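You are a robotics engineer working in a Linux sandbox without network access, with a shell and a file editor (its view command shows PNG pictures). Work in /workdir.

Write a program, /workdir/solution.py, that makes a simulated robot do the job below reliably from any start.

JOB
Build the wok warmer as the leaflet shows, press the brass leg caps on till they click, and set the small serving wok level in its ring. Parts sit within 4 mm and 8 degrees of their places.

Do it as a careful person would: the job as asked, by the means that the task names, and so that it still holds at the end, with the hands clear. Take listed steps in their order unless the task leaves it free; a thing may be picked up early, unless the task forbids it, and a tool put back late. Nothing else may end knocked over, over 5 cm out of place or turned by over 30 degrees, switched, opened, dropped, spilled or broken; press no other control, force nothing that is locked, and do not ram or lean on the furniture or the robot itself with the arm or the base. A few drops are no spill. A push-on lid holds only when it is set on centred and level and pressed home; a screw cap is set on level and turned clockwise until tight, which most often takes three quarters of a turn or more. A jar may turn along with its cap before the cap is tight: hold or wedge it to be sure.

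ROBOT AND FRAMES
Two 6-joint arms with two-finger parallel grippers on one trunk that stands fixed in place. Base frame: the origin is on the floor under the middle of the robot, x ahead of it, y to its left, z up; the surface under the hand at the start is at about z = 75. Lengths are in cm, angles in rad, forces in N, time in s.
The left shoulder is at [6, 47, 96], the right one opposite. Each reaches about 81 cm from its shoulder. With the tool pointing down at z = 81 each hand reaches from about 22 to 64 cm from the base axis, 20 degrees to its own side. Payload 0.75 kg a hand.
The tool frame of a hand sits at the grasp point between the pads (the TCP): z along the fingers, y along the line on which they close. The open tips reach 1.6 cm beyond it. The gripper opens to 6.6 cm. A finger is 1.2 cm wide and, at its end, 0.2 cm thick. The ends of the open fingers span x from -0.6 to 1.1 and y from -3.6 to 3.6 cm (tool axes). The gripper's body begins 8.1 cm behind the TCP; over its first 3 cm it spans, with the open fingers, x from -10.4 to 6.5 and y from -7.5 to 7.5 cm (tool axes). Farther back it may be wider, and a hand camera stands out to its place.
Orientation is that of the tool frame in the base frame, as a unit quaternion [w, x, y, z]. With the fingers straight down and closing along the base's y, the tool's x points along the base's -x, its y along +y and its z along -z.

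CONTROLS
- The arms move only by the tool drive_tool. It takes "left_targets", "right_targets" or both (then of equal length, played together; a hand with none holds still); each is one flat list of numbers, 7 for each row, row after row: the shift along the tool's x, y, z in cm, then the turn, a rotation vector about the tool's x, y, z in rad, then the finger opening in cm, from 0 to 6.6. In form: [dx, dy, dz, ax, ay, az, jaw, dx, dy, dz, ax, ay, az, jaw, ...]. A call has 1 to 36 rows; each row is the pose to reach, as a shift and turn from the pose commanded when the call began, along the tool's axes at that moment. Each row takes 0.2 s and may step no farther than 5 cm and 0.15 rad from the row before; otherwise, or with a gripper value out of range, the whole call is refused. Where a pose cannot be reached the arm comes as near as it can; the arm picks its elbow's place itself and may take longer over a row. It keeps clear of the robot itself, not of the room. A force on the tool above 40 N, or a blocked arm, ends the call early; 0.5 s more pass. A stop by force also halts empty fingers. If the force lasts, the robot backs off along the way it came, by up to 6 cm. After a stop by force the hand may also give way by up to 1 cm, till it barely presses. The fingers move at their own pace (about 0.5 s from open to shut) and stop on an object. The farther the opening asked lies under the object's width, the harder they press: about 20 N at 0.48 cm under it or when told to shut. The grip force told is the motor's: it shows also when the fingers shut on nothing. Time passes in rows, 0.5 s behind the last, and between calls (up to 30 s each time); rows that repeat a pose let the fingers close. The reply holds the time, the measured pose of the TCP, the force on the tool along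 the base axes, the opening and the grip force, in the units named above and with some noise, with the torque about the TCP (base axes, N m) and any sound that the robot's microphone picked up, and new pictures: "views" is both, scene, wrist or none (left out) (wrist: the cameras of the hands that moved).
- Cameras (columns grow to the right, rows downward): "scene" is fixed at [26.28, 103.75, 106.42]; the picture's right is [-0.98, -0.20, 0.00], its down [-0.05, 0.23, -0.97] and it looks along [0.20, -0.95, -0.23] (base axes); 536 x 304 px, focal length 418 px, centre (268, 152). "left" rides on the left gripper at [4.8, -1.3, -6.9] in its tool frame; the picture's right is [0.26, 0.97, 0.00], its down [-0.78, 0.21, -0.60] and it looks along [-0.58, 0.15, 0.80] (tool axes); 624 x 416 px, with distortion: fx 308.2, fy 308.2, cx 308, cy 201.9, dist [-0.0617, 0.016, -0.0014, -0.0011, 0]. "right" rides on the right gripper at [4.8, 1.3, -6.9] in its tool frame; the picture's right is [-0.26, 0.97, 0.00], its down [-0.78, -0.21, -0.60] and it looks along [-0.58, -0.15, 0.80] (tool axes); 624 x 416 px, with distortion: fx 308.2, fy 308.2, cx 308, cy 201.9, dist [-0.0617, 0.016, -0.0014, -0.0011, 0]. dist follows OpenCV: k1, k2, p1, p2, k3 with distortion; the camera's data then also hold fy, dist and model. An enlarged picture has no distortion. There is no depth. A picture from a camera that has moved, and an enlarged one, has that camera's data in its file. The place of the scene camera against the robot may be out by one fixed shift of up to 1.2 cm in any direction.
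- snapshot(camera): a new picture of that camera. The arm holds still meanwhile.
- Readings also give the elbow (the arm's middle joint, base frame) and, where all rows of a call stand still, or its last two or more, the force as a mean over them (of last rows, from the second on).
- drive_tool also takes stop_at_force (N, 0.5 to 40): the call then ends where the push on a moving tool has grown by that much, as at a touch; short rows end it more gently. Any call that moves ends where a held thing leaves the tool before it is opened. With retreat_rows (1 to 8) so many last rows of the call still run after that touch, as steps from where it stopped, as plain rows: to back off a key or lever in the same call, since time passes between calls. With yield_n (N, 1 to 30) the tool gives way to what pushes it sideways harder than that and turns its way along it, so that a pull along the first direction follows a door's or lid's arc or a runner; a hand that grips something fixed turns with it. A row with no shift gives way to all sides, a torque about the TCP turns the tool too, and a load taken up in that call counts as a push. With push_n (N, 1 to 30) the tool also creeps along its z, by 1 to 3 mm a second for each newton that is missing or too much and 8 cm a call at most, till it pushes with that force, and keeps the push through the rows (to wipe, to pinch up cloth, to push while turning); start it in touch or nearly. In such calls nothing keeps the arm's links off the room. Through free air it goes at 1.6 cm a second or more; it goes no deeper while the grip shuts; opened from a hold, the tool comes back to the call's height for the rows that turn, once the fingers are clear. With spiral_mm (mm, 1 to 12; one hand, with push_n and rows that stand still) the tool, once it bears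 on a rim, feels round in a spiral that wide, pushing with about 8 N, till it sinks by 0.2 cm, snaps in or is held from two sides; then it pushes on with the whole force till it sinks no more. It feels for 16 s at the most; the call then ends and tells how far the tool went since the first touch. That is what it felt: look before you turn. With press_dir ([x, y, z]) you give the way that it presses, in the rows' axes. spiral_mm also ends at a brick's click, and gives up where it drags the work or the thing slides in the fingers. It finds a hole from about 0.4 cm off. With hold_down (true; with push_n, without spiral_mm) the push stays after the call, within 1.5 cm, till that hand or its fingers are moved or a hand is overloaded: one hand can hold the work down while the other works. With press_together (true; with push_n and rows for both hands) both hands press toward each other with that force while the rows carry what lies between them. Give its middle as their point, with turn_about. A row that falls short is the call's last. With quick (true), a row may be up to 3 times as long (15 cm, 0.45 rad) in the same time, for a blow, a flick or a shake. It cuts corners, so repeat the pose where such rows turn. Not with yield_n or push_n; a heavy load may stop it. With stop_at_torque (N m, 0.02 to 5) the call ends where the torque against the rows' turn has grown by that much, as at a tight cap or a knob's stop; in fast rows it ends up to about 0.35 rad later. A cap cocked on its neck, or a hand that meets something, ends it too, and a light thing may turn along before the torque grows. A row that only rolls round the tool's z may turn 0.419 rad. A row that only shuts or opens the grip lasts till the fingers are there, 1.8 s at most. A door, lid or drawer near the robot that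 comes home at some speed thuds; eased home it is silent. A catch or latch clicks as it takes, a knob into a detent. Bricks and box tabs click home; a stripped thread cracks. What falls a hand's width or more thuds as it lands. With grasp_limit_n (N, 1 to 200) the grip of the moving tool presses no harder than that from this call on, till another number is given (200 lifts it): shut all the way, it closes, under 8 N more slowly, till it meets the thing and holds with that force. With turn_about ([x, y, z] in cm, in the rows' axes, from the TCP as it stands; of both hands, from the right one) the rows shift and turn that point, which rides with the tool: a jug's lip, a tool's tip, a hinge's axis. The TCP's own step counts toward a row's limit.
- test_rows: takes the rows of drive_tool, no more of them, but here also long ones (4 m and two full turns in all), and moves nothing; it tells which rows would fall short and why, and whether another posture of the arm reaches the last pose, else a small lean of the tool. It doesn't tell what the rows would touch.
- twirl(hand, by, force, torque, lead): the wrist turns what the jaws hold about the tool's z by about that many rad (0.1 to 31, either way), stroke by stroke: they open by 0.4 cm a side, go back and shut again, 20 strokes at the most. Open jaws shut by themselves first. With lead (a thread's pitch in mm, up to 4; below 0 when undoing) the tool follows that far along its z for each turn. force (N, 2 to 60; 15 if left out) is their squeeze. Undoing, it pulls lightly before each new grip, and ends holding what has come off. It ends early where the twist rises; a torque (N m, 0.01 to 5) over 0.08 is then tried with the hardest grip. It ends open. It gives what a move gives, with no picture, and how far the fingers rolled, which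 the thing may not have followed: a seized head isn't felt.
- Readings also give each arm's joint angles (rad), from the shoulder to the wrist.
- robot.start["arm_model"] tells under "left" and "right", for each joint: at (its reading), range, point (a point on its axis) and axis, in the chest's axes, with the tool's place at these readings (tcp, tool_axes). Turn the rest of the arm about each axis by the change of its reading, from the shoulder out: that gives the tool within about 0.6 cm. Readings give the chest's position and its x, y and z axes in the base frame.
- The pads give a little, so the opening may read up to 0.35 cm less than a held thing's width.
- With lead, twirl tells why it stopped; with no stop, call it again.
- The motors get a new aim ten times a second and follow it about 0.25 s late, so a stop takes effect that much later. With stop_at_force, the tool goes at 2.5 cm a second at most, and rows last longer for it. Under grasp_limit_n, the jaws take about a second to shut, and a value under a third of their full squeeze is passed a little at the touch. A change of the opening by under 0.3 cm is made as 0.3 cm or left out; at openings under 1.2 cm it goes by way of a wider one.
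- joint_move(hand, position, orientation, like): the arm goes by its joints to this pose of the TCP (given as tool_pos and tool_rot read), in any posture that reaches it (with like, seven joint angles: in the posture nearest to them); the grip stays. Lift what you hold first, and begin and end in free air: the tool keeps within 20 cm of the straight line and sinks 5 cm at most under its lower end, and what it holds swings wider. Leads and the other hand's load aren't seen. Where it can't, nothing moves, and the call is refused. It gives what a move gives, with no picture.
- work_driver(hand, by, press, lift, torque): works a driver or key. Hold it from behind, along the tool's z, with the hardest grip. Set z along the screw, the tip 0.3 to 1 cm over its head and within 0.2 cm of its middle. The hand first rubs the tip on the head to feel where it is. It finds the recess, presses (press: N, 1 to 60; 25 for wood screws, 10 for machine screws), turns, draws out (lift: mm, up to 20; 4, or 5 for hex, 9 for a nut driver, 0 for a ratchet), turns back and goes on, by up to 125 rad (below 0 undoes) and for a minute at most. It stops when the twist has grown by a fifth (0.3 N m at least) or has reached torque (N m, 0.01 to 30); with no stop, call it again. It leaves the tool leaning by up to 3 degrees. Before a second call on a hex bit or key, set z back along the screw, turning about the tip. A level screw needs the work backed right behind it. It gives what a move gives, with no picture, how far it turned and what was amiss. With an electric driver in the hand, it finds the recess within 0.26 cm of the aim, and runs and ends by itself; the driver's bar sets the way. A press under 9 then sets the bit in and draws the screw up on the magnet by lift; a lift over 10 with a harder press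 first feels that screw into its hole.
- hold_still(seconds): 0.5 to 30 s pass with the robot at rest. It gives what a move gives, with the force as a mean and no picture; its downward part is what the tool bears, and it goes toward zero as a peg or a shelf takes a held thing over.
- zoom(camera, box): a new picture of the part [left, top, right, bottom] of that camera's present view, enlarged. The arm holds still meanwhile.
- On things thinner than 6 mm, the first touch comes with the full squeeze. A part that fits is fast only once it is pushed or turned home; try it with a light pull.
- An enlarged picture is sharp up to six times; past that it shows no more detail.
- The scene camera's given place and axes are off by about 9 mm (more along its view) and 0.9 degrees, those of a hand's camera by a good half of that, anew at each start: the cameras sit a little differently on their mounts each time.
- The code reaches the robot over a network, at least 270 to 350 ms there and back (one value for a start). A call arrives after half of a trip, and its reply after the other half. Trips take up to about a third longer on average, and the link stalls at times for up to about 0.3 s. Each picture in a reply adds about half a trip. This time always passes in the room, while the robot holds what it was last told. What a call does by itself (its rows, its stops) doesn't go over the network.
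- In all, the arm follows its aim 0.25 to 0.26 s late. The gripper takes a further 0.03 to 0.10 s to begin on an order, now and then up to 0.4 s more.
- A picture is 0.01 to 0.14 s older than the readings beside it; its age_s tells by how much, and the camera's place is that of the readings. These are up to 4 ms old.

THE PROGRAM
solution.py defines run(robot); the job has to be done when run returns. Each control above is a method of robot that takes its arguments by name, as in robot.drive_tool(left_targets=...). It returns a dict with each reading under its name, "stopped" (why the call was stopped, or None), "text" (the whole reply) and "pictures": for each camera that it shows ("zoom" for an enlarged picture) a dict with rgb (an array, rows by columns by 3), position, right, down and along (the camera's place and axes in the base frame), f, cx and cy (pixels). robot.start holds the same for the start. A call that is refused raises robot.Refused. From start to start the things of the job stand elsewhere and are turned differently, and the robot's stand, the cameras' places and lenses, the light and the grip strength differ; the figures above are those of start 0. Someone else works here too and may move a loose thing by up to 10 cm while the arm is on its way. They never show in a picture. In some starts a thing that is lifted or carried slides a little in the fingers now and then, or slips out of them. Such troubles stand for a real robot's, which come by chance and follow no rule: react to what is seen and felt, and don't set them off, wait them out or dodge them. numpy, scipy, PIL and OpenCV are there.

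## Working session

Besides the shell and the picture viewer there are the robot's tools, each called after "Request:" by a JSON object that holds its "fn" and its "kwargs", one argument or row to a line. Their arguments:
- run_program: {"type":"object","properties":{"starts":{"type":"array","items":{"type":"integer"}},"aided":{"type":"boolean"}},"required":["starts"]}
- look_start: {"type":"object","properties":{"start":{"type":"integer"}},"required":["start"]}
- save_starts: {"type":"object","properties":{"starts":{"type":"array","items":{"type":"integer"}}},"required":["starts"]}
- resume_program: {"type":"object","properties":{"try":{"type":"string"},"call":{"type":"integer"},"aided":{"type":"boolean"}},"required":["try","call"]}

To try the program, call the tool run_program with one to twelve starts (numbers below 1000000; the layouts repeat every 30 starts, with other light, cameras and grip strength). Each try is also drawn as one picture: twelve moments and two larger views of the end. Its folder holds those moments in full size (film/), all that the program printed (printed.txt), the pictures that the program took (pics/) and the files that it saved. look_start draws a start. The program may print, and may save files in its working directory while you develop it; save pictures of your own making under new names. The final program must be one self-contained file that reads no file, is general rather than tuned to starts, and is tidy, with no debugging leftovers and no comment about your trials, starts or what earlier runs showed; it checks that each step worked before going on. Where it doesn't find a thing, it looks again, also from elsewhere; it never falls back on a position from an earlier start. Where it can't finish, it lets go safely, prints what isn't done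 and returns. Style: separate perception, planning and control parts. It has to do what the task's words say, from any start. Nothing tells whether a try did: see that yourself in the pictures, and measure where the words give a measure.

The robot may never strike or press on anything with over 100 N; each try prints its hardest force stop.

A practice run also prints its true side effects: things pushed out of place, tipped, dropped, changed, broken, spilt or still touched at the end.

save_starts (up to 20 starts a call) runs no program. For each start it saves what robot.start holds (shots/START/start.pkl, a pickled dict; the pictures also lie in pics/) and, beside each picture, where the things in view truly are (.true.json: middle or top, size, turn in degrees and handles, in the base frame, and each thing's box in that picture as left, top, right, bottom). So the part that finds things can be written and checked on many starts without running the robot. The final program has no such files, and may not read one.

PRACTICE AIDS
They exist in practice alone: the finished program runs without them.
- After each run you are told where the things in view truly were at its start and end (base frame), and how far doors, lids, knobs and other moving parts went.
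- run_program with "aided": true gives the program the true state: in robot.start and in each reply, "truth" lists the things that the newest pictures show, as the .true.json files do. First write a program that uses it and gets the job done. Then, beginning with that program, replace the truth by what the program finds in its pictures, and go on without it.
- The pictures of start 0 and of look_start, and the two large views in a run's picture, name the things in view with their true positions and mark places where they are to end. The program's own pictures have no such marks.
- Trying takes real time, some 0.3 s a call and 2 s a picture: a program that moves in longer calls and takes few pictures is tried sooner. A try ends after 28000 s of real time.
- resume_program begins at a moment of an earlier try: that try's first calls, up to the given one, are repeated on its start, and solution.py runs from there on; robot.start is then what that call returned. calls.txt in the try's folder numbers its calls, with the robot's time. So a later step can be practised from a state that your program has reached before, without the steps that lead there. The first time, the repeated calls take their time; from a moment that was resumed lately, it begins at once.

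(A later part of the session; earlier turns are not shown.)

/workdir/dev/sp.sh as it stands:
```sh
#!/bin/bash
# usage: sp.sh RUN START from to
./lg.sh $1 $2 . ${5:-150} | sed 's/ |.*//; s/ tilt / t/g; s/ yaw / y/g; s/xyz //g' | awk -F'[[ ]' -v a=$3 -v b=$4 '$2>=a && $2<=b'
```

```bash
cd /workdir/dev; cat lg.sh sq.sh; ./lg.sh 027 68 . 200 | awk -F'[][ ]' '$2>=800 && $2<=940'
```

```text
#!/bin/bash
# usage: lg.sh RUN START [grep pattern]
sed 's/ cpu.*//; s/  */ /g; s/\[ /[/g' /workdir/runs/$(printf %03d $((10#$1)))_start$2/log.txt | grep -E "^\[" | grep -E "${3:-.}" | cut -c1-${4:-175}
#!/bin/bash
./sp.sh $1 $2 $3 $4 400 | grep -vE "STATE|\] add |TEXT|thread True|\] lower|\(chaos\)|STOPPED|\] push" | sed -E 's/ [0-9]+s\]/]/; s/ moved \[[^]]*\]//; s/ y-?[0-9.]+//g; s/(\.[0-9])[0-9]/\1/g; s/ to \[.*\] t/ to t/' | cut -c1-${5:-150}
[807 1662s] gauge 0.82 moved [-0.04 0.01 0. -0.51 0.01 -0. ] off place [-0.11 0.15 1.15 -0.66 -0.13 -0. ] | 0.48/122[0.08 0. 0.03 0.28] 0.63/400[0.05 -0.01 0.14 -0.15] 0.65/353[-0.03 -0.01 0.07 -0.12]
[813 1674s] lower hand off [0.04 0.1 0.58 -0.24 -0.28 -0. ]
[815 1675s] gauge 0.88 moved [0.02 -0.02 -0.02 0.21 -0.31 0.01] off place [0.05 0.07 0.54 -0.05 -0.57 0. ] | 0.47/102[0.05 0.01 0.07 0.27] 0.64/385[0.03 0.01 0.13 -0.11]
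[815 1675s] thread True
[817 1680s] seat True hand off [-0.13 -0.07 0.13 -0.67 0.53 0. ] force [-5.9 -6.6 2.5]
[819 1683s] TEXT heard: snap
[822 1686s] gauge 0.71 moved [0.11 0.07 -0.04 0.78 0.02 0.01] off place [-0.02 -0. 0.09 0.11 0.55 -0. ] | 0.51/162[0.03 -0.03 0.11 -0.23] 0.65/373[-0.01 -0. 0.13 -0.12]
[822 1686s] PRESS right pitch 0
[832 1704s] push -4.0 tip [43.4 -7.79 85.92] force [0.1 1.3 7.6]
[833 1705s] push -7.0 tip [43.27 -7.82 85.87] force [4.8 4.4 14. ]
[834 1707s] push -10.0 tip [43.2 -7.92 85.88] force [-1.3 -0.8 14.9]
[835 1709s] push -13.0 tip [43.23 -7.89 85.87] force [-6.5 -5.9 17.1]
[836 1710s] push -16.0 tip [43.24 -7.98 85.87] force [5.5 5.5 23.4]
[837 1712s] push -19.0 tip [43.19 -7.89 85.84] force [4.2 2.9 26.6]
[838 1714s] push -22.0 tip [43.16 -7.95 85.83] force [0.5 -0.4 27.6]
[839 1716s] push -25.0 tip [43.3 -7.78 85.86] force [-9.2 -9. 25.2]
[840 1717s] STOPPED stopped in row 4 (right hand): the force on the tool passed its limit at 40 N (the readings are from after the stop); the commanded pose is now the measured one ]] stops so far: 1,
[840 1717s] push -28.0 tip [43.44 -7.72 85.92] force [4.2 4.6 3.1]
[841 1719s] STATE leg cap
[841 1719s] TAKE leg cap right xyz [45.43 -33.81 75.91] tilt 1.0 yaw -0.0 pitch 1/0 cost 2.1 to xyz [32.51 -5.7 84.35] tilt 0.0 yaw -101.3
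[844 1730s] inspect 0.89 moved [0.01 -0.02 -0.04 -0.05 0.04 -0.01] xyz [45.44 -33.83 75.88] tilt 0.9 yaw -0.0 | 
[853 1746s] clasp width 1.43 off [0.09 -0.01 -0.25 0.18 -0.55 -0.37]
[860 1763s] gauge 0.70 moved [-0.18 -0.23 0.26 -0.06 0.36 0.84] off place [-0.06 -0.6 3.57 -0.78 -0.24 0. ] | 0.60/205[-0.03 0.01 0.09 0.55] 0.64/487[-0.02 0.04 0.09 -0.14]
[869 1776s] gauge 0.77 moved [0.04 0.01 -0.04 -0.23 -0.02 0.18] off place [0.03 0.03 1.35 -0.67 -0.27 0. ] | 0.60/190[-0.01 0.02 0.09 0.54] 0.65/372[-0.12 0.07 0.08 0.47] 0.64/484[0. 0.03 0.07 -0.13]
[875 1788s] lower hand off [0.03 0.14 0.43 0.43 -0.34 0. ]
[877 1789s] gauge 0.82 moved [0.04 0.03 -0.03 1.11 -0.49 -0. ] off place [0.07 0.17 0.38 1.51 -0.84 0. ] | 0.62/187[-0.01 0.02 0.09 0.52] 0.64/348[-0.13 0.08 0.1 0.32]
[877 1789s] thread True
[879 1794s] seat True hand off [0.15 0.08 0.22 0.08 -0.29 -0. ] force [-4.2 -9.4 0.9]
[883 1798s] gauge 0.76 moved [-0.06 -0. -0.14 2.03 -0.56 -0.84] off place [0.09 0.08 0.08 2.1 -0.86 0.01] | 0.54/246[0.03 0. 0.11 0.23] 0.65/336[-0.11 0.05 0.1 0.4 ]
[883 1798s] PRESS right pitch 0
[891 1813s] TEXT heard: snap
[891 1813s] push -4.0 tip [32.53 -5.8 85.74] force [1.8 3.9 13.9]
[893 1816s] STATE wok
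[899 1832s] study 0.75 moved [-0.03 -0.01 0.07 -0.03 0.09 -0.22] xyz [57.29 29.49 75.92] tilt 0.4 yaw 91.2 | 
[899 1832s] TAKE wok left xyz [57.29 29.49 75.92] tilt 0.4 yaw 91.2 pitch 26/26 cost 1.9 to xyz [38.98 -1.39 83.43] tilt 0.0 yaw -101.3
[902 1841s] inspect 0.77 moved [0.05 -0.05 -0.03 0.14 -0.28 0.31] xyz [57.34 29.44 75.89] tilt 0.1 yaw 91.5 | 
[908 1851s] clasp width 0.37 off [0.28 -0.07 0.13 0.26 -0.14 -0.57]
[914 1865s] gauge 0.38 0.41 0.55 moved [-0.58 0.06 -0.78 -2.75 4.75 13.61] off place [-0.9 0.17 2.96 -1.91 4.27 13.01] | 0.53/115[-0.06 0.04 0.04 -0.5 ] 0.59/453[0.05 0.1 0.15 0.05]
[923 1881s] gauge 0.57 0.58 0.57 moved [-0.05 0.07 -0.01 0.17 0.24 0.77] off place [-0.04 0.07 1.63 0.4 0.13 0.62] | 0.56/93[-0.01 0.04 0.13 -0.51] 0.52/380[0.12 0.07 0.17 0.18] 0.55/363[0.05 0.08 0.1
[929 1893s] lower hand off [0.16 -0.06 0.48 0.08 -0.48 -0.17]
[931 1894s] gauge 0.63 0.63 0.46 moved [0.03 -0.01 0.02 -0.11 -0.1 0.25] off place [0.17 -0.05 0.46 0.01 -0.56 0.08] | 0.54/87[-0.02 0.05 0.12 -0.57] 0.55/333[0.1 0.07 0.13 0.36]
[931 1894s] thread True
[932 1898s] seat True hand off [0.15 -0.07 0.1 -0.13 -0.38 0.08] force [0.3 -0.6 0.7]
[937 1904s] gauge 0.65 0.65 0.63 moved [0.01 0.09 -0.08 0.31 -1.14 1.46] off place [0.16 0.02 0.02 0.19 -1.52 1.54] | 0.62/100[-0.01 -0.04 0.04 -0.7 ] 0.54/296[0.08 0.04 0.09 0.4 ]
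```

```bash
cd /workdir; cat src/40_shapes.py
```

```text
# ----------------------------------------------------------------------------
# The parts' shapes. Each has its origin in the middle of its underside, z up
# ----------------------------------------------------------------------------

# Directions in (log red, log green, log blue) in which a material differs from its surroundings.
ANY = np.zeros(3)
DARK = -np.ones(3) / 3
BRASS = np.array([0.8, 0.0, -0.8])
BLUE = np.array([-0.6, 0.0, 0.6])
GREEN = np.array([-1.0, 1.0, 0.0])
WOOD = np.array([1.0, 0.0, -1.0])


def edges(points, tangents, outward, tint):
    """Rows of 12 numbers: points of an edge, its direction, its outer side and the tint of its inner side."""
    return np.hstack([points, tangents, *(np.broadcast_to(a, points.shape) for a in (outward, tint))])


def moved_edges(T, rows):
    return edges(apply(T, rows[:, :3]), rows[:, 3:6] @ T[:3, :3].T, rows[:, 6:9] @ T[:3, :3].T, rows[:, 9:])


class Shape:
    """A rigid thing as cameras and hands meet it. It is the same after each `FOLD`th part of a turn about z."""

    FOLD = 1

    def __init__(self, name, solids, tint):
        self.name, self.solids, self.tint = name, solids, tint
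        self.symmetries = turns_about_z(self.FOLD)
        self.cloud = np.vstack([apply(place, solid.surface(0.45)) for place, solid in solids])
        self.height = self.cloud[:, 2].max()
        self.middle = np.array([0.0, 0.0, self.height / 2])
        self.size = np.linalg.norm(self.cloud - self.middle, axis=1).max()
        self.spacing = 0.1 + self.size / 25  # of the points on its edges
        self.cell = 0.28 + self.size / 45  # of the grid on which it is looked for
        self.faint = 0.1 if tint.any() else 0.04  # a contrast that only half counts as an edge of it

    def resting(self, turned):
        """The shape turned like this, lying on z = 0 with its middle over the origin."""
        middle = apply(turned, self.middle)
        return shift(-middle[0], -middle[1], -apply(turned, self.cloud)[:, 2].min()) @ turned

    def lying(self, count=12, tilt=np.pi / 2):
        return [self.resting(turned @ turn_x(tilt)) for turned in turns_about_z(count)]

    def standing(self):
        return [np.eye(4)]

    def restings(self):
        """The ways in which it may come to rest on a flat floor."""
        return self.standing() + [self.resting(turn_x(np.pi))] + self.lying()

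    def leanings(self):
        """The ways in which it may come to rest on or against something."""
        return self.restings() + self.slanting(0.4, 0.8, 1.2, 1.95, 2.35, 2.75)

    def slanting(self, *tilts):
        return [T for tilt in tilts for T in self.lying(int(np.sin(tilt) * (9 + 2.2 * self.size)) + 3, tilt)]

    def lookalikes(self):
        """Moves about its middle that are hard to tell apart from afar."""
        return [np.eye(4)]


class Turned(Shape):
    FOLD = 24

    def __init__(self, name, tint, *profile):
        self.body = Lathe(*profile)
        self.radius = self.body.starts[:, 0].max()
        super().__init__(name, [(np.eye(4), self.body)], tint)

    def lookalikes(self):
        return [np.eye(4), turn_x(np.pi)]

    def outline(self, eye):
        points, tangents, normals, contour = self.body.outline(eye, self.spacing)
        return edges(points, tangents, normals, contour[:, None] * self.tint)


class Leg(Turned):
    def restings(self):
        return self.standing() + self.lying(36)

    def leanings(self):
        return self.lying(14, 0.42) + self.lying(22, 0.7) + self.lying(28, 1.0) + self.lying(34, 1.3) + self.lying(36)

    def lookalikes(self):
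        return super().lookalikes() + [shift(z=-1.6) @ turn_x(np.pi), shift(z=-1.3), shift(z=1.3)]


class Cell(Turned):
    DOT = 0.825

    def outline(self, eye):
        dot = edges(*circle(self.DOT, 16, (0, 0, self.height)), -BLUE)
        return np.vstack([super().outline(eye), dot[:len(dot) * int(eye[2] > self.height)]])


class Cap(Turned):
    def lookalikes(self):
        tilts = ((0, 1), (0.5, 6), (1.05, 9), (np.pi / 2, 12), (2.1, 9), (2.6, 6), (np.pi, 1))
        return [turned @ turn_x(tilt) for tilt, count in tilts for turned in turns_about_z(count)]


class Ring(Turned):
    FOLD, HOLE = 4, 0.435

    def standing(self):
        """Flat, or on battens."""
        return [shift(z=z) @ turn_z(a) for z in (0, 1.2) for a in np.arange(4) * np.pi / 8]

    restings = standing

    def leanings(self):
        return [np.eye(4)] + self.slanting(0.2, 0.4, 0.6, 0.8, 1.05)

    def lookalikes(self):
        return turns_about_z(32)[:8]

    def outline(self, eye):
        face = self.height if eye[2] > self.height else 0.0
        holes = [edges(*circle(self.HOLE, 14, (x, y, face)), ANY) for x, y in Base.SOCKETS]
        return np.vstack([super().outline(eye), *holes])


class Wok(Turned):
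    """The handles lie along x."""

    HANDLE = np.array([[7.75, -2.3, 4.77], [10.2, -2.1, 5.85], [11.0, -1.4, 5.87],
                       [11.0, 1.4, 5.87], [10.2, 2.1, 5.85], [7.75, 2.3, 4.77]])
    RIVETS = grid((-7.72, 7.72), (-2.33, 2.33), (4.96,))
    FOLD, WIRE, RIVET = 2, 0.18, 0.115

    def standing(self):
        return [turn_z(a) for a in np.arange(10) * np.pi / 10]

    restings = lookalikes = standing
    leanings = Ring.leanings

    def outline(self, eye):
        found = []
        for side in (-1, 1):
            for a, b in zip(self.HANDLE[:-1] * (side, 1, 1), self.HANDLE[1:] * (side, 1, 1)):
                points, tangents = segment(a, b, int(np.linalg.norm(b - a) / 0.4))
                across = unit(np.cross(tangents, eye - points))
                found += [edges(points + s * self.WIRE * across, tangents, s * across, ANY) for s in (-1, 1)]
        wires = np.vstack(found)
        found = [super().outline(eye), wires[~self.body.hides(eye, wires[:, :3])]]
        for rivet in self.RIVETS[~self.body.hides(eye, self.RIVETS * (0.96, 0.96, 1))]:
            found.append(moved_edges(frame(rivet, eye - rivet), edges(*circle(self.RIVET, 12), -DARK)))
        return np.vstack(found)


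class Plate(Shape):
    """It stands in the x-z plane."""

    HALF_WIDTH, HALF_THICK, HEIGHT, CORNER, HOLE = 3.5, 0.15, 5.6, 0.5, 0.28
    FOLD, HOLES = 2, grid((-2.0, 0.0, 2.0), (0.0,), (2.0, 3.6))

    def __init__(self):
        body = box((-self.HALF_WIDTH, self.HALF_WIDTH), (-self.HALF_THICK, self.HALF_THICK), (0, self.HEIGHT))
        super().__init__("wind plate", [(np.eye(4), body)], GREEN)
        inner = np.array([self.HALF_WIDTH, 0, self.HEIGHT / 2]) - (self.CORNER, 0, self.CORNER)
        rounded = circle(1, 12)[0][:, [0, 2, 1]]
        anchors, outward = [np.sign(rounded) * inner], [rounded]
        for out, along in (((1, 0, 0), (0, 0, 1)), ((0, 0, 1), (1, 0, 0))):
            for side in (np.array(out), -np.array(out)):
                anchors.append(segment((side - along) * inner, (side + along) * inner, 18)[0])
                outward.append(np.tile(side, (18, 1)))
        self.outward = np.vstack(outward)
        self.border = self.middle + np.vstack(anchors) + self.CORNER * self.outward

    def restings(self):
        return self.lying(24)[:12] + self.lying(24, 0)[:12]

    def leanings(self):
        return [self.resting(turned @ turn_x(tilt) @ on_edge) for turned in turns_about_z(20) for tilt in (0.3, 0.65, 1.0, 1.3)
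                for on_edge in (np.eye(4), turn_y(np.pi / 2))] + self.lying(24)[:12]

    def outline(self, eye):
        face = np.array([0.0, np.copysign(1, eye[1]), 0.0])
        near, tangents = self.HALF_THICK * face, np.cross(self.outward, face)
        facing = ((eye - self.border) * self.outward).sum(1) > 0
        found = [edges(self.border - near, tangents, self.outward - face, GREEN)[facing],
                 edges(self.border + near, tangents, self.outward + face, ~facing[:, None] * GREEN)]
        for hole in self.HOLES:
            points, tangents, outward = (a[:, [0, 2, 1]] for a in circle(self.HOLE, 10))
            sharp = (outward @ (eye - hole) > 0) & (unit(eye - hole) @ face > 0.6)
            found.append(edges(points + near + hole, tangents, outward, -GREEN)[sharp])
        return np.vstack(found)


class Base(Shape):
    """The slots lie toward +x, +y and -x; the side toward -y is open. The outline is the same on all four sides."""

    RADIUS, FLOOR, BEVELS = 9.8, 1.0, (0.215, 0.935)
    SOCKETS = grid((-5.5, 5.5), (-5.5, 5.5))
    SOCKET = (0.735, 1.12, FLOOR, 2.2)
    SEAT = (2.985, 3.27, FLOOR, 1.59)
    SIDES = turns_about_z(4) @ shift(5.8) @ turn_z(np.pi / 2)
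    SLOTS, OPEN = SIDES[:3], 3
    SLOT_LENGTH, SLOT_MOUTH, SLOT_WIDTH, SLOT_TOP = 3.89, 0.35, 0.605, 2.05

    def __init__(self, detailed=True):
        disc = Lathe((0, 0), (self.RADIUS, 0), (self.RADIUS, self.FLOOR), (0, self.FLOOR))
        wall = box((-self.SLOT_LENGTH, self.SLOT_LENGTH), (self.SLOT_MOUTH, self.SLOT_WIDTH), (self.FLOOR, self.SLOT_TOP))
        solids = [(np.eye(4), disc), (np.eye(4), tube(*self.SEAT))]
        solids += [(shift(x, y), tube(*self.SOCKET)) for x, y in self.SOCKETS]
        solids += [(slot @ turn_z(a), wall) for slot in self.SLOTS for a in (0, np.pi)]
        super().__init__("base", solids, DARK)
        found = []
        for centre, (inner, outer, _, top), count in [((0, 0), self.SEAT, 36)] + [(c, self.SOCKET, 14) for c in self.SOCKETS]:
            found += [edges(*circle(outer, count, (*centre, top)), -DARK), edges(*circle(inner, count, (*centre, top - 0.07)), DARK)]
        for slot in self.SIDES:
            for offset, tint in ((self.SLOT_WIDTH, -DARK), (self.SLOT_MOUTH, DARK)):
                for side in (-1, 1):
                    ends = apply(slot, [(x, side * offset, self.SLOT_TOP) for x in (-3.2, 3.2)])
                    found.append(edges(*segment(*ends, 8), side * slot[:3, 1], tint))
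        self.details = np.vstack(found) if detailed else np.zeros((0, 12))

    def outline(self, eye):
        points, tangents, outward = circle(self.RADIUS, 100)
        points[:, 2] = np.where(((eye - points) * outward).sum(1) > 0, *self.BEVELS)
        return np.vstack([edges(points, tangents, outward, DARK), self.details])


class Board(Shape):
    """A wooden board with racks on it; its length lies along x."""

    THICKNESS, RACK_TOP = 0.9, 2.1

    def __init__(self, name, length, width, racks):
        self.half = np.array([length, width]) / 2
        super().__init__(name, [(np.eye(4), box((-length / 2, length / 2), (-width / 2, width / 2), (0, self.THICKNESS)))]
                         + racks, WOOD)
        on_edge = (np.abs(self.cloud[:, :2]) > self.half - 0.01).any(1)
        self.cloud = self.cloud[self.cloud[:, 2] > self.THICKNESS + np.where(on_edge, -0.01, 0.01)]
        self.solids, self.faint = racks, 0.03

    def standing(self):
        return [turn_z(a) for a in np.linspace(-0.18, 0.18, 7)]

    def outline(self, eye):
        corners = np.array([(-1, -1, 0), (1, -1, 0), (1, 1, 0), (-1, 1, 0)]) * (*self.half, 0)
        found = []
        for a, b in zip(corners, np.roll(corners, -1, 0)):
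            points, tangents = segment(a, b, 30)
            outward = np.cross(tangents[0], UP)
            found.append(edges(points + UP * self.THICKNESS * (outward @ (eye - a) < 0), tangents, outward, WOOD))
        return np.vstack(found)


class Assembly:
    """Shapes at fixed poses, as one shape for the cameras. Only the landmarks among them lend it their edges."""

    def __init__(self, members, landmarks):
        self.members, self.landmarks = members, landmarks

    def outline(self, eye):
        found = []
        for k, (place, shape) in enumerate(self.members):
            if shape in self.landmarks:
                rows = moved_edges(place, shape.outline(apply(inverse(place), eye)))
                others = [solid for T, other in self.members[:k] + self.members[k + 1:] for solid in moved(T, other.solids)]
                found.append(rows[~hidden(others, eye, rows[:, :3])])
        return np.vstack(found)


def rack(half_length, half_width):
    return box((-half_length, half_length), (-half_width, half_width), (Board.THICKNESS, Board.RACK_TOP))


def tube(inner, outer, bottom, top):
    return Lathe((inner, bottom), (outer, bottom), (outer, top), (inner, top))


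BASE = Base()
RIM = Base(detailed=False)
PLATE = Plate()
HOLDER = Turned("burner holder", ANY, (0, 0), (2.75, 0), (2.845, 0.1), (2.845, 2.6), (2.71, 2.6), (2.565, 2.4), (2.565, 0.3), (0, 0.3))
CELL = Cell("fuel cell", BLUE, (0, 0), (2.4, 0), (2.47, 0.1), (2.44, 3.4), (0, 3.4))
COLLAR = Turned("flame collar", BRASS, (2.72, 0), (2.84, 0), (2.84, 1.035), (2.69, 1.2), (0.99, 1.2), (0.99, 0.88), (2.57, 0.88), (2.57, 0.15))
LEG = Leg("leg", ANY, (0, 0), (0.58, 0), (0.7, 0.12), (0.7, 7.8), (0.35, 7.8), (0.35, 9.0), (0.175, 9.4), (0, 9.4))
CAP = Cap("leg cap", BRASS, (0.49, 0), (0.8, 0), (0.8, 1.09), (0.69, 1.26), (0.5, 1.36), (0, 1.39), (0, 1.1), (0.4, 1.1), (0.4, 0.15))
RING = Ring("wok ring", DARK, (5.2, 0), (8.9, 0), (8.9, 0.55), (5.2, 0.55))
WOK = Wok("wok", ANY, (0, 0), (3.3, 0), (5.08, 0.8), (6.25, 1.8), (7.2, 3.0), (7.9, 4.2), (8.32, 5.39),
          (7.65, 4.3), (6.95, 3.15), (6.0, 2.0), (4.88, 1.03), (3.2, 0.28), (0, 0.28))

RACKS = {PLATE: [shift(5, y, Board.THICKNESS) for y in (-7, 0, 7)], LEG: [shift(14, y, Board.THICKNESS) for y in (-9, -3, 3, 9)]}
PARTS_BOARD = Board("parts board", 35, 27, [(shift(*T[:2, 3]), rack(4.0, 0.6)) for T in RACKS[PLATE]]
                    + [(T, tube(0.78, 1.15, 0, Board.RACK_TOP - Board.THICKNESS)) for T in RACKS[LEG]])
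WOK_BOARD = Board("wok board", 39, 25, [(shift(-10, y), rack(8.9, 0.5)) for y in (-3.2, 3.2)])
```

```bash
cd /workdir; cat src/50_vision.py; cat dev/t3.py
```

```text
# ----------------------------------------------------------------------------
# Vision: pictures, and fitting a shape's edges to them
# ----------------------------------------------------------------------------

class View:
    """A picture with the true pose of its camera and the solids of the hands that may be in the way."""

    def __init__(self, picture, camera, fingers, other_hand, margin):
        self.rgb = picture["rgb"]
        self.size = np.array(self.rgb.shape[1::-1])
        self.focal = picture["f"]
        self.centre = np.array([picture["cx"], picture["cy"]]) - 0.5
        self.distortion = np.array(picture.get("dist", np.zeros(5)), float)
        self.camera, self.fingers, self.other_hand, self.margin = camera, fingers, other_hand, margin
        self.play = np.zeros((6, 0))  # twists about the eye by which all in this picture may be off

    def correct(self, change):
        self.camera, self.fingers = change @ self.camera, moved(change, self.fingers)

    def play_of(self, shape, T):
        """Twists by which a shape at T may seem off in this view alone; a wrong size shifts it along the line of sight."""
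        deeper = (0.005 + 0.035 / shape.size) * (apply(T, shape.middle) - self.eye)
        return np.c_[transfer(self.eye, T[:3, 3]) @ self.play, np.r_[deeper, 0, 0, 0]]

    @property
    def hands(self):
        return self.fingers + self.other_hand

    @property
    def eye(self):
        return self.camera[:3, 3]

    @lru_cache(maxsize=10)
    def colours(self, blur=0.8):
        """Logarithms of red, green and blue."""
        return np.log(cv2.GaussianBlur(self.rgb.astype(np.float32), (0, 0), blur) + 20)

    @lru_cache(maxsize=1)
    def slopes(self, blur):
        """How the colours fall off rightward and downward."""
        return [cv2.Sobel(self.colours(blur), -1, *order, scale=-blur / 8) for order in ((1, 0), (0, 1))]

    def project(self, points):
        """Pixels of points; those beside or behind the camera land far outside the picture."""
        local = (points - self.eye) @ self.camera[:3, :3]
        depth = np.maximum(local[..., 2], 1e-3)
        x, y = np.clip(local[..., 0] / depth, -1.6, 1.6), np.clip(local[..., 1] / depth, -1.6, 1.6)
        k1, k2, p1, p2, _ = self.distortion
        rr = x * x + y * y
        radial = 1 + rr * (k1 + rr * k2)
        return self.centre + self.focal * np.stack([x * radial + 2 * p1 * x * y + p2 * (rr + 2 * x * x),
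                                                    y * radial + p1 * (rr + 2 * y * y) + 2 * p2 * x * y], -1)

    def rays(self, pixels):
        normalised = (np.asarray(pixels, float).reshape(-1, 1, 2) - self.centre) / self.focal
        xy = cv2.undistortPoints(normalised, np.eye(3), self.distortion)[:, 0]
        return unit(np.c_[xy, np.ones(len(xy))] @ self.camera[:3, :3].T)

    def on_level(self, pixels, height):
        rays = self.rays(pixels)
        return self.eye + rays * ((height - self.eye[2]) / np.minimum(rays[:, 2], -0.02))[:, None]

    def shows(self, points, solids=()):
        pixels = self.project(points)
        seen = ((pixels > 3) & (pixels < self.size - 4)).all(1)
        seen[seen] = ~hidden(self.hands, self.eye, points[seen], self.margin)
        seen[seen] = ~hidden(solids, self.eye, points[seen])
        return seen

    @cached_property
    def free_cells(self):
        """For cells of 4 x 4 pixels, with a border round them, whether no hand covers them."""
        width, height = self.size // 4
        far = self.eye + 45 * self.rays(grid(np.arange(height), np.arange(width))[:, ::-1] * 4 + 1.5)
        covered = hidden(self.hands, self.eye, far, self.margin).reshape(height, width).astype(np.uint8)
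        return np.pad(cv2.dilate(covered, np.ones((3, 3))) == 0, 1)

    def is_free(self, pixels):
        cells = np.clip(pixels / 4 + 1, 0, self.size // 4 + 1).astype(int)
        return self.free_cells[cells[..., 1], cells[..., 0]]


def sample(image, pixels):
    """Values of an image at a two-dimensional array of pixels."""
    return cv2.remap(image, pixels.astype(np.float32), None, cv2.INTER_LINEAR, borderMode=cv2.BORDER_REPLICATE)


class Outline:
    """The edge points of a shape at pose T that a view shows, and how they run in its picture."""

    def __init__(self, shape, T, view, solids=(), cropped=True):
        rows = moved_edges(T, shape.outline(apply(inverse(T), view.eye)))
        self.offered = len(rows)
        if cropped:
            rows = rows[view.shows(rows[:, :3], solids)]
        self.points, tangents, outward, self.tints = np.split(rows, 4, 1)
        self.pixels = view.project(self.points)
        slopes = np.stack([view.project(self.points + 0.01 * axis) - self.pixels for axis in np.eye(3)], -1) / 0.01
        self.along = unit(np.einsum("nij,nj->ni", slopes, tangents))
        self.across = self.along[:, ::-1] * (1, -1)
        self.across *= np.where(np.einsum("ni,nij,nj->n", self.across, slopes, outward) < 0, -1, 1)[:, None]
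        self.gradient = np.einsum("ni,nij->nj", self.across, slopes)


def contrast_of(change, tints):
    """How strongly changes of colour (points, samples, 3) speak for edges with these inner tints."""
    plain = np.hypot(change.mean(-1), 2 * change.std(-1))
    return np.where(tints.any(1)[:, None], np.einsum("nsc,nc->ns", change, tints), plain)


class Matches(Outline):
    """For each visible edge point of a shape, the strongest edges of a view that lie across from it."""

    STEPS = np.arange(-20, 21)
    KEPT, FAINT = 4, 0.012

    def __init__(self, shape, T, twists, spread, view, solids):
        super().__init__(shape, T, view, solids)
        self.by_twist = np.hstack([self.gradient, np.cross(self.points - T[:3, 3], self.gradient)])
        self.jacobian = self.by_twist @ twists
        self.doubt = spread * np.linalg.norm(self.jacobian, axis=1)
        self.tolerance = np.maximum(0.7, 0.02 * np.linalg.norm(self.gradient, axis=1))
        self.offsets = self.strengths = np.zeros((0, self.KEPT))
        if len(self.points):
            self.search(view)

    def search(self, view):
        step = np.clip((2.5 * self.doubt + 2 * self.tolerance) / 19, 0.5, 4.0)
        blur = 0.8 * 2 ** int(np.log2(max(np.median(step) / 0.7, 1)))
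        lines = self.pixels[:, None] + (step[:, None] * self.STEPS)[..., None] * self.across[:, None]
        colours = np.mean([sample(view.colours(blur), lines + k * blur * self.along[:, None]) for k in (-3, -1.5, 0, 1.5, 3)], 0)
        contrast = contrast_of((colours[:, :-2] - colours[:, 2:]) * (blur / 1.6 / step)[:, None, None], self.tints)
        steepness = contrast * np.exp(1.2 * colours[:, 1:-1].mean(-1))  # in logarithms an edge would lean to its dark side
        before, middle, after = steepness[:, :-2], steepness[:, 1:-1], steepness[:, 2:]
        peaks = np.where((middle > before) & (middle >= after), np.maximum(contrast[:, 1:-1], 0), 0)
        exact = self.STEPS[2:-2] + 0.5 * (before - after) / np.minimum(before - 2 * middle + after, -1e-9)
        nearness = np.exp(-0.5 * (step[:, None] * self.STEPS[2:-2] / (2 * self.doubt + 3 * self.tolerance)[:, None]) ** 2)
        best = np.argsort(-peaks * nearness, 1)[:, :self.KEPT]
        peaks = np.take_along_axis(peaks, best, 1)
        self.offsets = np.take_along_axis(np.clip(exact, -20, 20), best, 1) * step[:, None]
        self.strengths = peaks ** 2 / (peaks ** 2 + self.FAINT ** 2) * (0.7 + 0.3 * peaks / (peaks.max(1, keepdims=True) + 1e-9))


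@dataclass
class Fit:
    pose: np.ndarray
    support: float  # share of the visible edges that the pictures bear out
    seen: float  # share of the edges that the best view shows
    information: np.ndarray  # about a twist of the pose
    count: int = 1  # of the visible edge points


def best_of(fits):
    return max(fits, key=lambda fit: fit.support + 0.2 * np.log(fit.count))


def fit_shape(shape, views, guess, twists, solids=()):
    """The pose near `guess` at which the shape's edges meet those of the views.

    The columns of `twists` are the ways in which the guess may be off by one standard deviation;
    `solids` may hide the shape.
    """
    random = np.random.default_rng(0)
    ways = [np.hstack([twists] + [other.play_of(shape, guess) * (other is view) for other in views if other.play.size])
            for view in views]
    count = ways[0].shape[1]
    state = np.zeros(count)
    for spread, tries in ((1.0, 40), (0.3, 16), (0.06, 4)):
        poses = [twisted(guess, way @ state) for way in ways]
        matches = [Matches(shape, T, transfer(guess[:3, 3], T[:3, 3]) @ way, spread, view, solids)
                   for T, way, view in zip(poses, ways, views)]
        J, doubt, tolerance, offsets, strengths, by_twist = (
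            np.concatenate([getattr(m, name) for m in matches])
            for name in ("jacobian", "doubt", "tolerance", "offsets", "strengths", "by_twist"))
        if len(J) < 12:
            return Fit(guess, 0.0, 0.0, np.zeros((6, 6)))
        products = (J[:, :, None] * J[:, None]).reshape(len(J), -1)
        steps = random.normal(size=(tries, count)) * spread * (np.arange(tries) > 0)[:, None]
        for softness in (0.45, 0.35, 0.25, 0.17, 0.1, 0.05, 0.02, 0, 0, 0):
            width = np.hypot(softness * doubt, tolerance)
            closeness = strengths * np.exp(-0.5 * ((offsets - (steps @ J.T)[..., None]) / width[:, None]) ** 2)
            weights = 0.3 * closeness / (closeness.sum(-1, keepdims=True) + 0.3) / width[:, None] ** 2
            normal = (weights.sum(-1) @ products).reshape(-1, count, count) + np.eye(count)
            steps = np.linalg.solve(normal, ((weights * offsets).sum(-1) @ J - state)[..., None])[..., 0]
        support = closeness.max(-1)
        best = np.argmax(0.3 * support.sum(1) - 0.5 * ((state + steps) ** 2).sum(1))
        state = state + steps[best]
    return Fit(twisted(guess, twists @ state[:twists.shape[1]]), support[best].mean(), max(len(m.pixels) / m.offered for m in matches),
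               by_twist.T @ (weights[best].sum(-1)[:, None] * by_twist), len(J))
_trace(Calibration,'add',lambda r,s,c,q,f:'%s surprise %.1f sup %.2f seen %.2f base %s'%(c.side,r,f.support,f.seen,_p(s.base_pose())))
_trace(Rig,'look'); _trace(Rig,'enlarge')
def _world(w): return dict(things=[(_NAMES[id(t.shape)],t.pose,t.mounted) for t in w.things],boards=[b.pose for b in w.boards],clutter=w.clutter,front=w.front,back=w.back,right=w.right,left=w.left)
def _d(a,b): d=difference(a,b); return np.r_[d[:3],np.degrees(d[3:])]
_CTX=dict(fits=None,place=None)
_fit_shape=fit_shape
def fit_shape(shape,views,guess,twists,solids=()):
    f=_fit_shape(shape,views,guess,twists,solids)
    if _CTX['fits'] is not None: _CTX['fits'].append((shape,views,guess,twists,f))
    return f
def _true(th):
    c=[t for t in _STATE['truth'] or [] if isinstance(t,dict) and t['name'].endswith(th.shape.name.split()[-1])]
    if not c: return ''
    t=min(c,key=lambda t:np.linalg.norm(t['centre']-th.centre)); return ' TRUE d%s tilt %s'%(np.round(th.centre-t['centre'],1),t['tilt'])
def _fits(owner,name):
    f0=getattr(owner,name)
    def g(s,*a,**k):
        _CTX['fits']=[]; th=([x for x in a if isinstance(x,Thing)]+[s.world.base])[0]; was=th.pose
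        try: return f0(s,*a,**k)
        finally:
            F=_CTX['fits']; _CTX['fits']=None
            if name=='study': F=sorted(F,key=lambda x:-x[4].support-0.2*np.log(x[4].count))[:1]
            if name!='anchor': _log(name,world=_world(s.world),index=s.world.things.index(th),fits=[dict(views=v,guess=g_,twists=tw,pose=f.pose,support=f.support) for sh,v,g_,tw,f in F[:1]])
            if name=='anchor': _CTX['anchor']=' '.join('%.2f/%d%s'%(f.support,f.count,_d(f.pose,was)[[0,1,2,5]]) for *_,f in F)+(' BASE MOVED' if th.pose is not was else '')
            else:
                extra='off place %s'%_d(th.pose,like(_CTX['place'].pose,th.pose,th.shape)) if name=='gauge' and _CTX['place'] else _p(th.pose)+_true(th)
                _say(' ',name,*['%.2f'%f.support for *_,f in F],'moved',_d(th.pose,was),extra,'|',_CTX.pop('anchor',''))
    setattr(owner,name,g)
for _n in('inspect','study','gauge','anchor'): _fits(Inspector,_n)
def _before(owner,name,show):
    f0=getattr(owner,name)
    def g(*a,**k): show(*a,**k); return f0(*a,**k)
    setattr(owner,name,g)
def _take(s,m): _log('take',world=_world(s.world),index=s.world.things.index(m.thing),start=m.start,end=m.end,side=m.arm.side); _say('TAKE',m.thing.shape.name,m.arm.side,_p(m.thing.pose),'pitch %.0f/%.0f cost %.1f'%(180-np.degrees(tilt_of(m.start)),180-np.degrees(tilt_of(m.end)),m.cost)+' shallow'*m.grips.shallow,'to',_p(m.place.pose))
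_before(Worker,'take',_take)
_before(Worker,'deliver',lambda s,m:(_CTX.update(place=m.place),s.world.hold.deliveries and _say('AGAIN to',_p(m.place.pose))))
_before(Worker,'nudge',lambda s,m:_say('NUDGE',m.arm.side,'top' if m.on_top else 'side',m.start[:3,3],m.end[:3,3]))
_before(Worker,'draw',lambda s,d:_say('DRAW',d.arm.side,d.way,d.length))
_before(Inspector,'find',lambda s,sh,n,c:(_CTX.update(near=n),_say('FIND',sh.name,n,c)))
def _lookup(s,shape,views):
    _log('confirm',world=_world(s.world),shape=shape,views=views,near=_CTX['near'],truth=_STATE.get('all'))
_before(Scout,'berthed',_lookup)
def _list(r): return ' '.join('%s t%.0f%s'%(t.centre.round(1),np.degrees(tilt_of(t.pose)),_true(t)) for t in r)
_trace(Scout,'search',lambda r,s,sh,*a:'-' if isinstance(sh,Board) else '%s %s'%(sh.name,_list(r)),keep=False)
_trace(Scout,'search_perches',lambda r,s,sh,*a:'%s %s'%(sh.name,_list(r)),keep=False)
_trace(Scout,'berthed',lambda r,s,sh,*a:'%s %s'%(sh.name,_list(r)) if r else '-',keep=False)
_trace(Inspector,'study',lambda r,s,t:'-' if r else 'rejected',keep=False)
_trace(Planner,'transfer',lambda r,s,t,g,n=0:'-' if r and r.cost<20 else 'detour' if r else (_log('noplan',world=_world(s.world),index=s.world.things.index(t),goal=g.local),'none')[1],keep=False)
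_before(Job,'note',lambda s,t:_say('TROUBLE',t,'|',*['%s:%d'%(f.name,f.lineno) for f in traceback.extract_tb(t.__traceback__) if f.name!='g'][-4:]))
_trace(Worker,'clasp',lambda r,s,a,T,g:'width %.2f off %s'%(a.opening,_d(a.pose,T)),keep=False)
_trace(Worker,'seat',lambda r,s,p:'%s hand off %s force %s'%(r,_off(s,p),s.world.hold.arm.force),keep=False)
_trace(Worker,'thread',lambda r,s,p:r,keep=False)
_trace(Worker,'lower',lambda r,s,p,h,hs=():'hand off %s'%_off(s,p) if len(hs)>1 else '-',keep=False)
def _off(s,p): h=s.world.hold; T=h.arm.pose@h.in_hand; return _d(T,like(p.pose,T,h.thing.shape))
_before(Worker,'press',lambda s,a,T:_say('PRESS',a.side,'pitch %.0f'%(180-np.degrees(tilt_of(T)))))
_trace(Arm,'push',lambda r,s,T,f:'-' if f[2]==0 or s.opening>0.1 else '%s tip %s force %s'%(f[2],apply(s.pose,[.35,0,1.63]),s.force),keep=False)
_trace(Job,'survey',lambda r,s:(_log('world',**_world(s.world)),len(s.world.things))[1],keep=False)
def _save(job,name):
    c=job.scout.calibration
    pickle.dump(dict(world=_world(job.world),studied=[t.studied for t in job.world.things],cal=(c.state,c.prior,c.covariance,[(s[0].side,*s[1:]) for s in c.sightings]),
        arms=[(a.aim,a.way,a.jaw,a.chain.given_mount,a.chain.shoulder) for a in job.rig.arms],relief=job.scout.relief,start=_plain({k:v for k,v in job.rig.robot.start.items() if k!='truth'})),open(name,'wb'))
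def _load(robot,name):
    S=pickle.load(open(name,'rb'));now=robot.start;robot.start=S['start']
    for p in robot.start['pictures'].values(): p['rgb']=np.zeros((416,624,3),np.uint8)
    job=Job(robot);w=job.world;W=S['world'];G=globals()
    w.things=[Thing(G[n],T,m,st) for (n,T,m),st in zip(W['things'],S['studied'])];w.base=w.things[0];w.boards=[Thing(b,T) for b,T in zip((PARTS_BOARD,WOK_BOARD),W['boards'])]
    for k in('clutter','front','back','right','left'): setattr(w,k,W[k])
    w.unknown_top=TABLE;c=job.scout.calibration;c.state,c.prior,c.covariance=S['cal'][:3];c.sightings=[(getattr(job.rig,s[0]).chain,*s[1:]) for s in S['cal'][3]];job.scout.relief=S['relief']
    for k,(a,v) in enumerate(zip(job.rig.arms,S['arms'])): a.aim,a.way,a.jaw=v[:3];a.chain.set_errors(c.state[18*k:18*k+18]);a.read(now)
    return job
def _mark(s,shape,place):
    if not s.world.hold: _save(s,'state_%d.pkl'%_STATE['n']); _say('STATE',shape.name)
_before(Job,'mount',_mark)
_RESUME=None
def run(robot):
    robot=_Recorder(robot); note='done'
    job=_load(robot,_RESUME) if _RESUME else Job(robot)
    try:
        if not _RESUME: job.get_ready()
        job.build(); job.finish()
    except Exception: note=traceback.format_exc()[-200:]; _say(traceback.format_exc())
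    _log('end',world=_world(job.world))
    print(note,sum(t.mounted for t in job.world.things),'cpu %.0f'%time.process_time(),'MB',__import__('resource').getrusage(0).ru_maxrss//1024)
```

```bash
cd /workdir/runs; for d in 025_* 026_* 027_*; do echo -n "$d: "; grep -E "PRESS|push -|heard: snap" $d/log.txt | sed 's/ cpu.*//; s/  */ /g' | awk '/PRESS/{printf " | P"} /heard: snap/{printf " S"} /push -/{printf " %d", -$4}'; echo; done 2>/dev/null | cut -c1-220
```

```text
025_start42:  2 2 2 2 2 2 2 2 2 2 2 2 2 2 2 2 2 2 2 2 | P 4 S 7 | P 4 7 S 10
025_start43:  2 2 2 2 2 2 2 2 | P 4 S 7 | P 4 S 7
025_start44:  2 2 2 2 S | P 4 7 10 13 16 19 22 25 28 | P S 4 | P S 4
025_start45: 
025_start46:  2 2 2 2 2 2 2 2 2 2 2 2 2 2 2 2 2 2 2 2 2 2 2 2 2 2 2 2 2 2 2 2 2 2 | P 4 S 7
025_start47:  2 2 2 2 2 2 2 2 2 2 2 2 2 2 2 2 2 2 2 2 2 2 2 | P 4 7 S 10 | P 4 7 S 10
025_start48:  2 2 2 2 2 2 2 2 2 2 2 2 2 2 2 2 2 | P 4 7 10 13 S 16 | P 4 S 7 | P 4 7 10 S 13 | P 4 7 S 10
025_start49:  | P 4 7 S 10 | P S 4 | P S | P 4 7 S 10
026_start50:  | P 4 7 S 10 | P 4 S 7 | P 4 7 10 S 13 | P 4 7 10 S 13
026_start51:  2 2 2 2 2 2 2 2 2 | P 4 7 10 13 S 16 | P 4 7 S 10 | P 4 7 S 10 | P 4 7 S 10
026_start52: 
026_start53: 
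026_start54: 
026_start55:  | P 4 7 S 10 | P 4 7 S 10 | P 4 7 S 10 2 2 2 2 2 2 2 2 2 2 2 2 2 2 | P 4 S 7
026_start56: 
026_start57:  | P 4 7 10 13 S 16 | P 4 7 10 S 13 | P 4 7 S 10 | P 4 S 7
026_start58:  | P 4 7 10 13 S 16 | P 4 7 10 S 13 | P 4 7 S 10 | P 4 7 10 S 13
026_start59: 
026_start60:  2 2 2 2 2 2 2 2 2 2 2 2 2 2 | P 4 7 S 10 | P 4 7 S 10 | P 4 7 10 S 13 | P 4 7 10 S 13
026_start61:  S | P 4 7 10 13 16 19 22 25 28 | P 4 S 7 | P 4 7 10 13 S 16 | P S 4
027_start62:  | P 4 7 10 S 13 | P 4 7 S 10 | P 4 S 7 | P 4 7 S 10
027_start63:  | P 4 7 10 13 S 16 | P 4 7 10 S 13 | P 4 7 10 13 16 S 19 | P 4 7 S 10
027_start64:  | P 4 7 10 S 13 | P 4 7 S 10 | P 4 7 10 S 13 | P 4 S 7
027_start65:  | P 4 7 S 10 | P 4 S 7 | P 4 S 7 S | P 4 7 10 13 16 19 22 25 28
027_start66:  | P 4 7 S 10 | P S 4 | P 4 7 S 10 S | P 4 7 10 13 16 19 22 25 28
027_start67:  | P 4 7 S 10 | P 4 7 S 10 | P 4 7 S 10 | P 4 7 S 10
027_start68:  | P 4 7 S 10 | P S S | P 4 7 10 13 16 19 22 25 28 | P S 4
027_start82:  | P 4 7 10 13 16 19 S 22 | P 4 7 10 S 13 | P 4 7 10 S 13 | P 4 7 10 S 13
027_start83:  | P | P 4 S 7 | P S 4 | P 4 7 10 13 S 16 | P 4 7 10 13 S 16
027_start84:  | P 4 S 7 | P 4 7 S 10 S | P 4 7 10 13 16 19 22 25 28 | P 4 7 S 10
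027_start86:  | P 4 7 S 10 | P 4 S 7 | P S | P 4 S 7
027_start89:  | P 4 7 10 S 13 | P 4 7 S 10 | P 4 7 S 10 | P 4 7 10 S 13
```

```bash
cd /workdir/dev; ./lg.sh 027 66 . 420 | awk -F'[][ ]' '$2>=870 && $2<=900'; echo; ./lg.sh 027 86 . 330 | awk -F'[][ ]' '$2>=405 && $2<=450'
```

```text
[870 1734s] seat True hand off [0.04 0.06 0.32 -0.08 0.24 0. ] force [1.5 2.7 2.4]
[875 1740s] gauge 0.86 moved [0.06 0.01 -0.21 1.55 -0.03 -0.23] off place [0.1 0.07 0.11 1.46 0.21 -0.01] | 0.50/148[-0.02 -0.09 0.06 -0.57] 0.56/415[-0.03 -0.25 0.03 -0.34]
[875 1740s] PRESS right pitch 0
[885 1756s] push -4.0 tip [39.33 -2.72 85.95] force [8.4 10.3 3.8]
[886 1758s] push -7.0 tip [39.22 -2.75 85.93] force [-3.7 -4.2 10.5]
[887 1759s] TEXT heard: snap
[887 1759s] push -10.0 tip [39.51 -2.85 85.84] force [-1.3 -1.5 13.9]
[889 1762s] STATE leg cap
[889 1762s] transfer detour
[889 1762s] TAKE leg cap right xyz [26.5 -21.7 76.46] tilt 179.6 yaw 0.0 pitch 45/45 cost 32.4 to xyz [42.1 -21.72 76.7 ] tilt 90.0 yaw 30.0
[890 1795s] STOPPED None 's body; short by 0.5 cm and 0.0 rad) right joints allow a turn about the tool's z of: [0.0, -0.175] chest position: [0.01, -0.01, 96.0] chest axes: [[1.0, 0.0, 0.0], [0.0, 1.0, 0.0], [0.0, 0.0, 1.0]]
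[890 1795s] TROUBLE the right arm did not arrive (out of reach) | meet:2490 face:2437 enter:2427 move:1217
[890 1795s] STATE leg cap
[890 1795s] transfer detour
[890 1795s] TAKE leg cap right xyz [26.5 -21.7 76.46] tilt 179.6 yaw 0.0 pitch 45/45 cost 32.6 to xyz [42.1 -21.72 76.7 ] tilt 90.0 yaw 30.0
[891 1825s] STOPPED None body; short by 1.4 cm and 0.017 rad) right joints allow a turn about the tool's z of: [0.0, -0.175] chest position: [0.01, -0.01, 96.0] chest axes: [[1.0, 0.0, 0.0], [0.0, 1.0, 0.0], [0.0, 0.0, 1.0]]
[891 1825s] TROUBLE the right arm did not arrive (out of reach) | meet:2490 face:2437 enter:2427 move:1217
[891 1825s] STATE leg cap
[891 1825s] transfer detour
[891 1825s] TAKE leg cap right xyz [26.5 -21.7 76.46] tilt 179.6 yaw 0.0 pitch 45/45 cost 32.5 to xyz [42.1 -21.72 76.7 ] tilt 90.0 yaw 30.0
[892 1853s] STOPPED None body; short by 1.1 cm and 0.017 rad) right joints allow a turn about the tool's z of: [0.0, -0.175] chest position: [0.01, -0.01, 96.0] chest axes: [[1.0, 0.0, 0.0], [0.0, 1.0, 0.0], [0.0, 0.0, 1.0]]
[892 1853s] TROUBLE the right arm did not arrive (out of reach) | meet:2490 face:2437 enter:2427 move:1217
[892 1853s] STATE leg cap
[892 1853s] transfer detour
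[892 1853s] TAKE leg cap right xyz [26.5 -21.7 76.46] tilt 179.6 yaw 0.0 pitch 45/45 cost 32.7 to xyz [42.1 -21.72 76.7 ] tilt 90.0 yaw 30.0
[893 1878s] STOPPED None body; short by 1.1 cm and 0.017 rad) right joints allow a turn about the tool's z of: [0.0, -0.175] chest position: [0.01, -0.01, 96.0] chest axes: [[1.0, 0.0, 0.0], [0.0, 1.0, 0.0], [0.0, 0.0, 1.0]]
[893 1878s] TROUBLE the right arm did not arrive (out of reach) | meet:2490 face:2437 enter:2427 move:1217
[893 1878s] STATE leg cap
[893 1878s] transfer detour
[893 1878s] TAKE leg cap right xyz [26.5 -21.7 76.46] tilt 179.6 yaw 0.0 pitch 45/45 cost 33.6 to xyz [42.1 -21.72 76.7 ] tilt 90.0 yaw 30.0
[894 1904s] STOPPED None 's body; short by 1.0 cm and 0.0 rad) right joints allow a turn about the tool's z of: [0.0, -0.175] chest position: [0.01, -0.01, 96.0] chest axes: [[1.0, 0.0, 0.0], [0.0, 1.0, 0.0], [0.0, 0.0, 1.0]]
[894 1904s] TROUBLE the right arm did not arrive (out of reach) | meet:2490 face:2437 enter:2427 move:1217
[894 1904s] STATE leg cap
[894 1904s] transfer detour
[894 1904s] TAKE leg cap right xyz [26.5 -21.7 76.46] tilt 179.6 yaw 0.0 pitch 45/45 cost 33.3 to xyz [42.79 -22.92 76.7 ] tilt 90.0 yaw -150.0
[898 1941s] inspect 0.80 moved [-0.21 -0.08 -0.18 -0.28 0.38 0.04] xyz [26.29 -21.77 76.29] tilt 179.8 yaw 0.0 | 

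[409 853s] lower hand off [-0.04 -0.05 1.3 0.77 1.19 -0.01]
[411 854s] gauge 0.87 moved [-0.04 -0.03 -0.04 -0.37 0.41 0.01] off place [-0.08 -0.09 1.28 0.47 1.7 -0.01] | 0.44/21[-0.09 -0.13 0.14 0.02] 0.62/242[0.01 -0.01 0.03 0.03]
[411 854s] thread False
[415 859s] gauge 0.89 moved [0.04 -0.03 -0.01 -0.02 -0.02 0.03] off place [-0.11 -0.01 3.25 0.57 1.69 -0.01] | 0.80/13[-0.03 -0.01 0.02 0.03] 0.64/250[0.01 0.01 0. 0.03]
[424 877s] gauge 0.81 moved [-0.03 0.01 0. -0.16 -0.21 -0.02] off place [-0.04 0.15 1.56 -0.9 -1.22 -0.01] | 0.67/19[-0.07 -0.06 0.1 0.04] 0.56/171[0.01 -0.1 0.05 -0.08] 0.62/242[0. 0.03 0.02 0.03]
[430 888s] lower hand off [0.06 0.21 1.38 0.32 -0.73 0. ]
[432 889s] gauge 0.80 moved [0.13 0.15 0.01 1.42 -1.15 0.02] off place [0.19 0.36 1.39 1.73 -1.88 0.02] | 0.64/20[-0.06 -0.08 0.14 0.01] 0.58/170[0.01 -0.08 0.06 0.11]
[432 889s] thread False
[436 894s] gauge 0.82 moved [0.02 0.03 0.04 0.23 -0.12 0. ] off place [0.32 0.63 3.55 2.58 -2.45 0.04] | 0.00/1[0. 0. 0. 0.] 0.62/179[0.01 -0.08 0.06 0.09]
[436 894s] TROUBLE the right arm can't reach so far | deliver:2631 insert:2614 line_up:2578 slide:1252
[437 896s] AGAIN to xyz [60.47 -12.13 75.95] tilt 0.1 yaw 0.2
[438 898s] STOPPED stopped in row 4 (right hand): the force on the tool passed its limit at 40 N (the readings are from after the stop); the commanded pose is now the measured one ]] stops so far: 1, the hardest at 40 N stopped in row 4 (right hand): the force on the tool passed its limit at 40 N (the readings are from after the
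[438 898s] TROUBLE the right arm did not arrive (stopped in row 4 (right hand): the force on the tool passed its limit at 40 N (the readings are from after the stop); the commanded pose is now the measured one) | mount:2788 deliver:2626 enter:2427 move:1217
[439 900s] AGAIN to xyz [60.47 -12.13 75.95] tilt 0.1 yaw 0.2
[441 904s] gauge 0.86 moved [-0.02 -0.04 -0.05 -0.05 0.36 0.01] off place [-0.26 -0.16 3.3 0.45 1.26 -0. ] | 
[445 909s] gauge 0.85 moved [-0.01 0. 0.01 0.06 -0.11 -0. ] off place [-0.03 0.06 1.94 -0.01 -0.21 -0. ] | 
[449 916s] lower hand off [-0.13 -0.14 0.64 -0.13 0.25 0. ]
[450 917s] gauge 0.87 moved [0.04 0.01 0. 0.08 -0.32 0. ] off place [-0.1 -0.14 0.61 -0.05 -0.06 -0. ] | 
[450 917s] thread True
```

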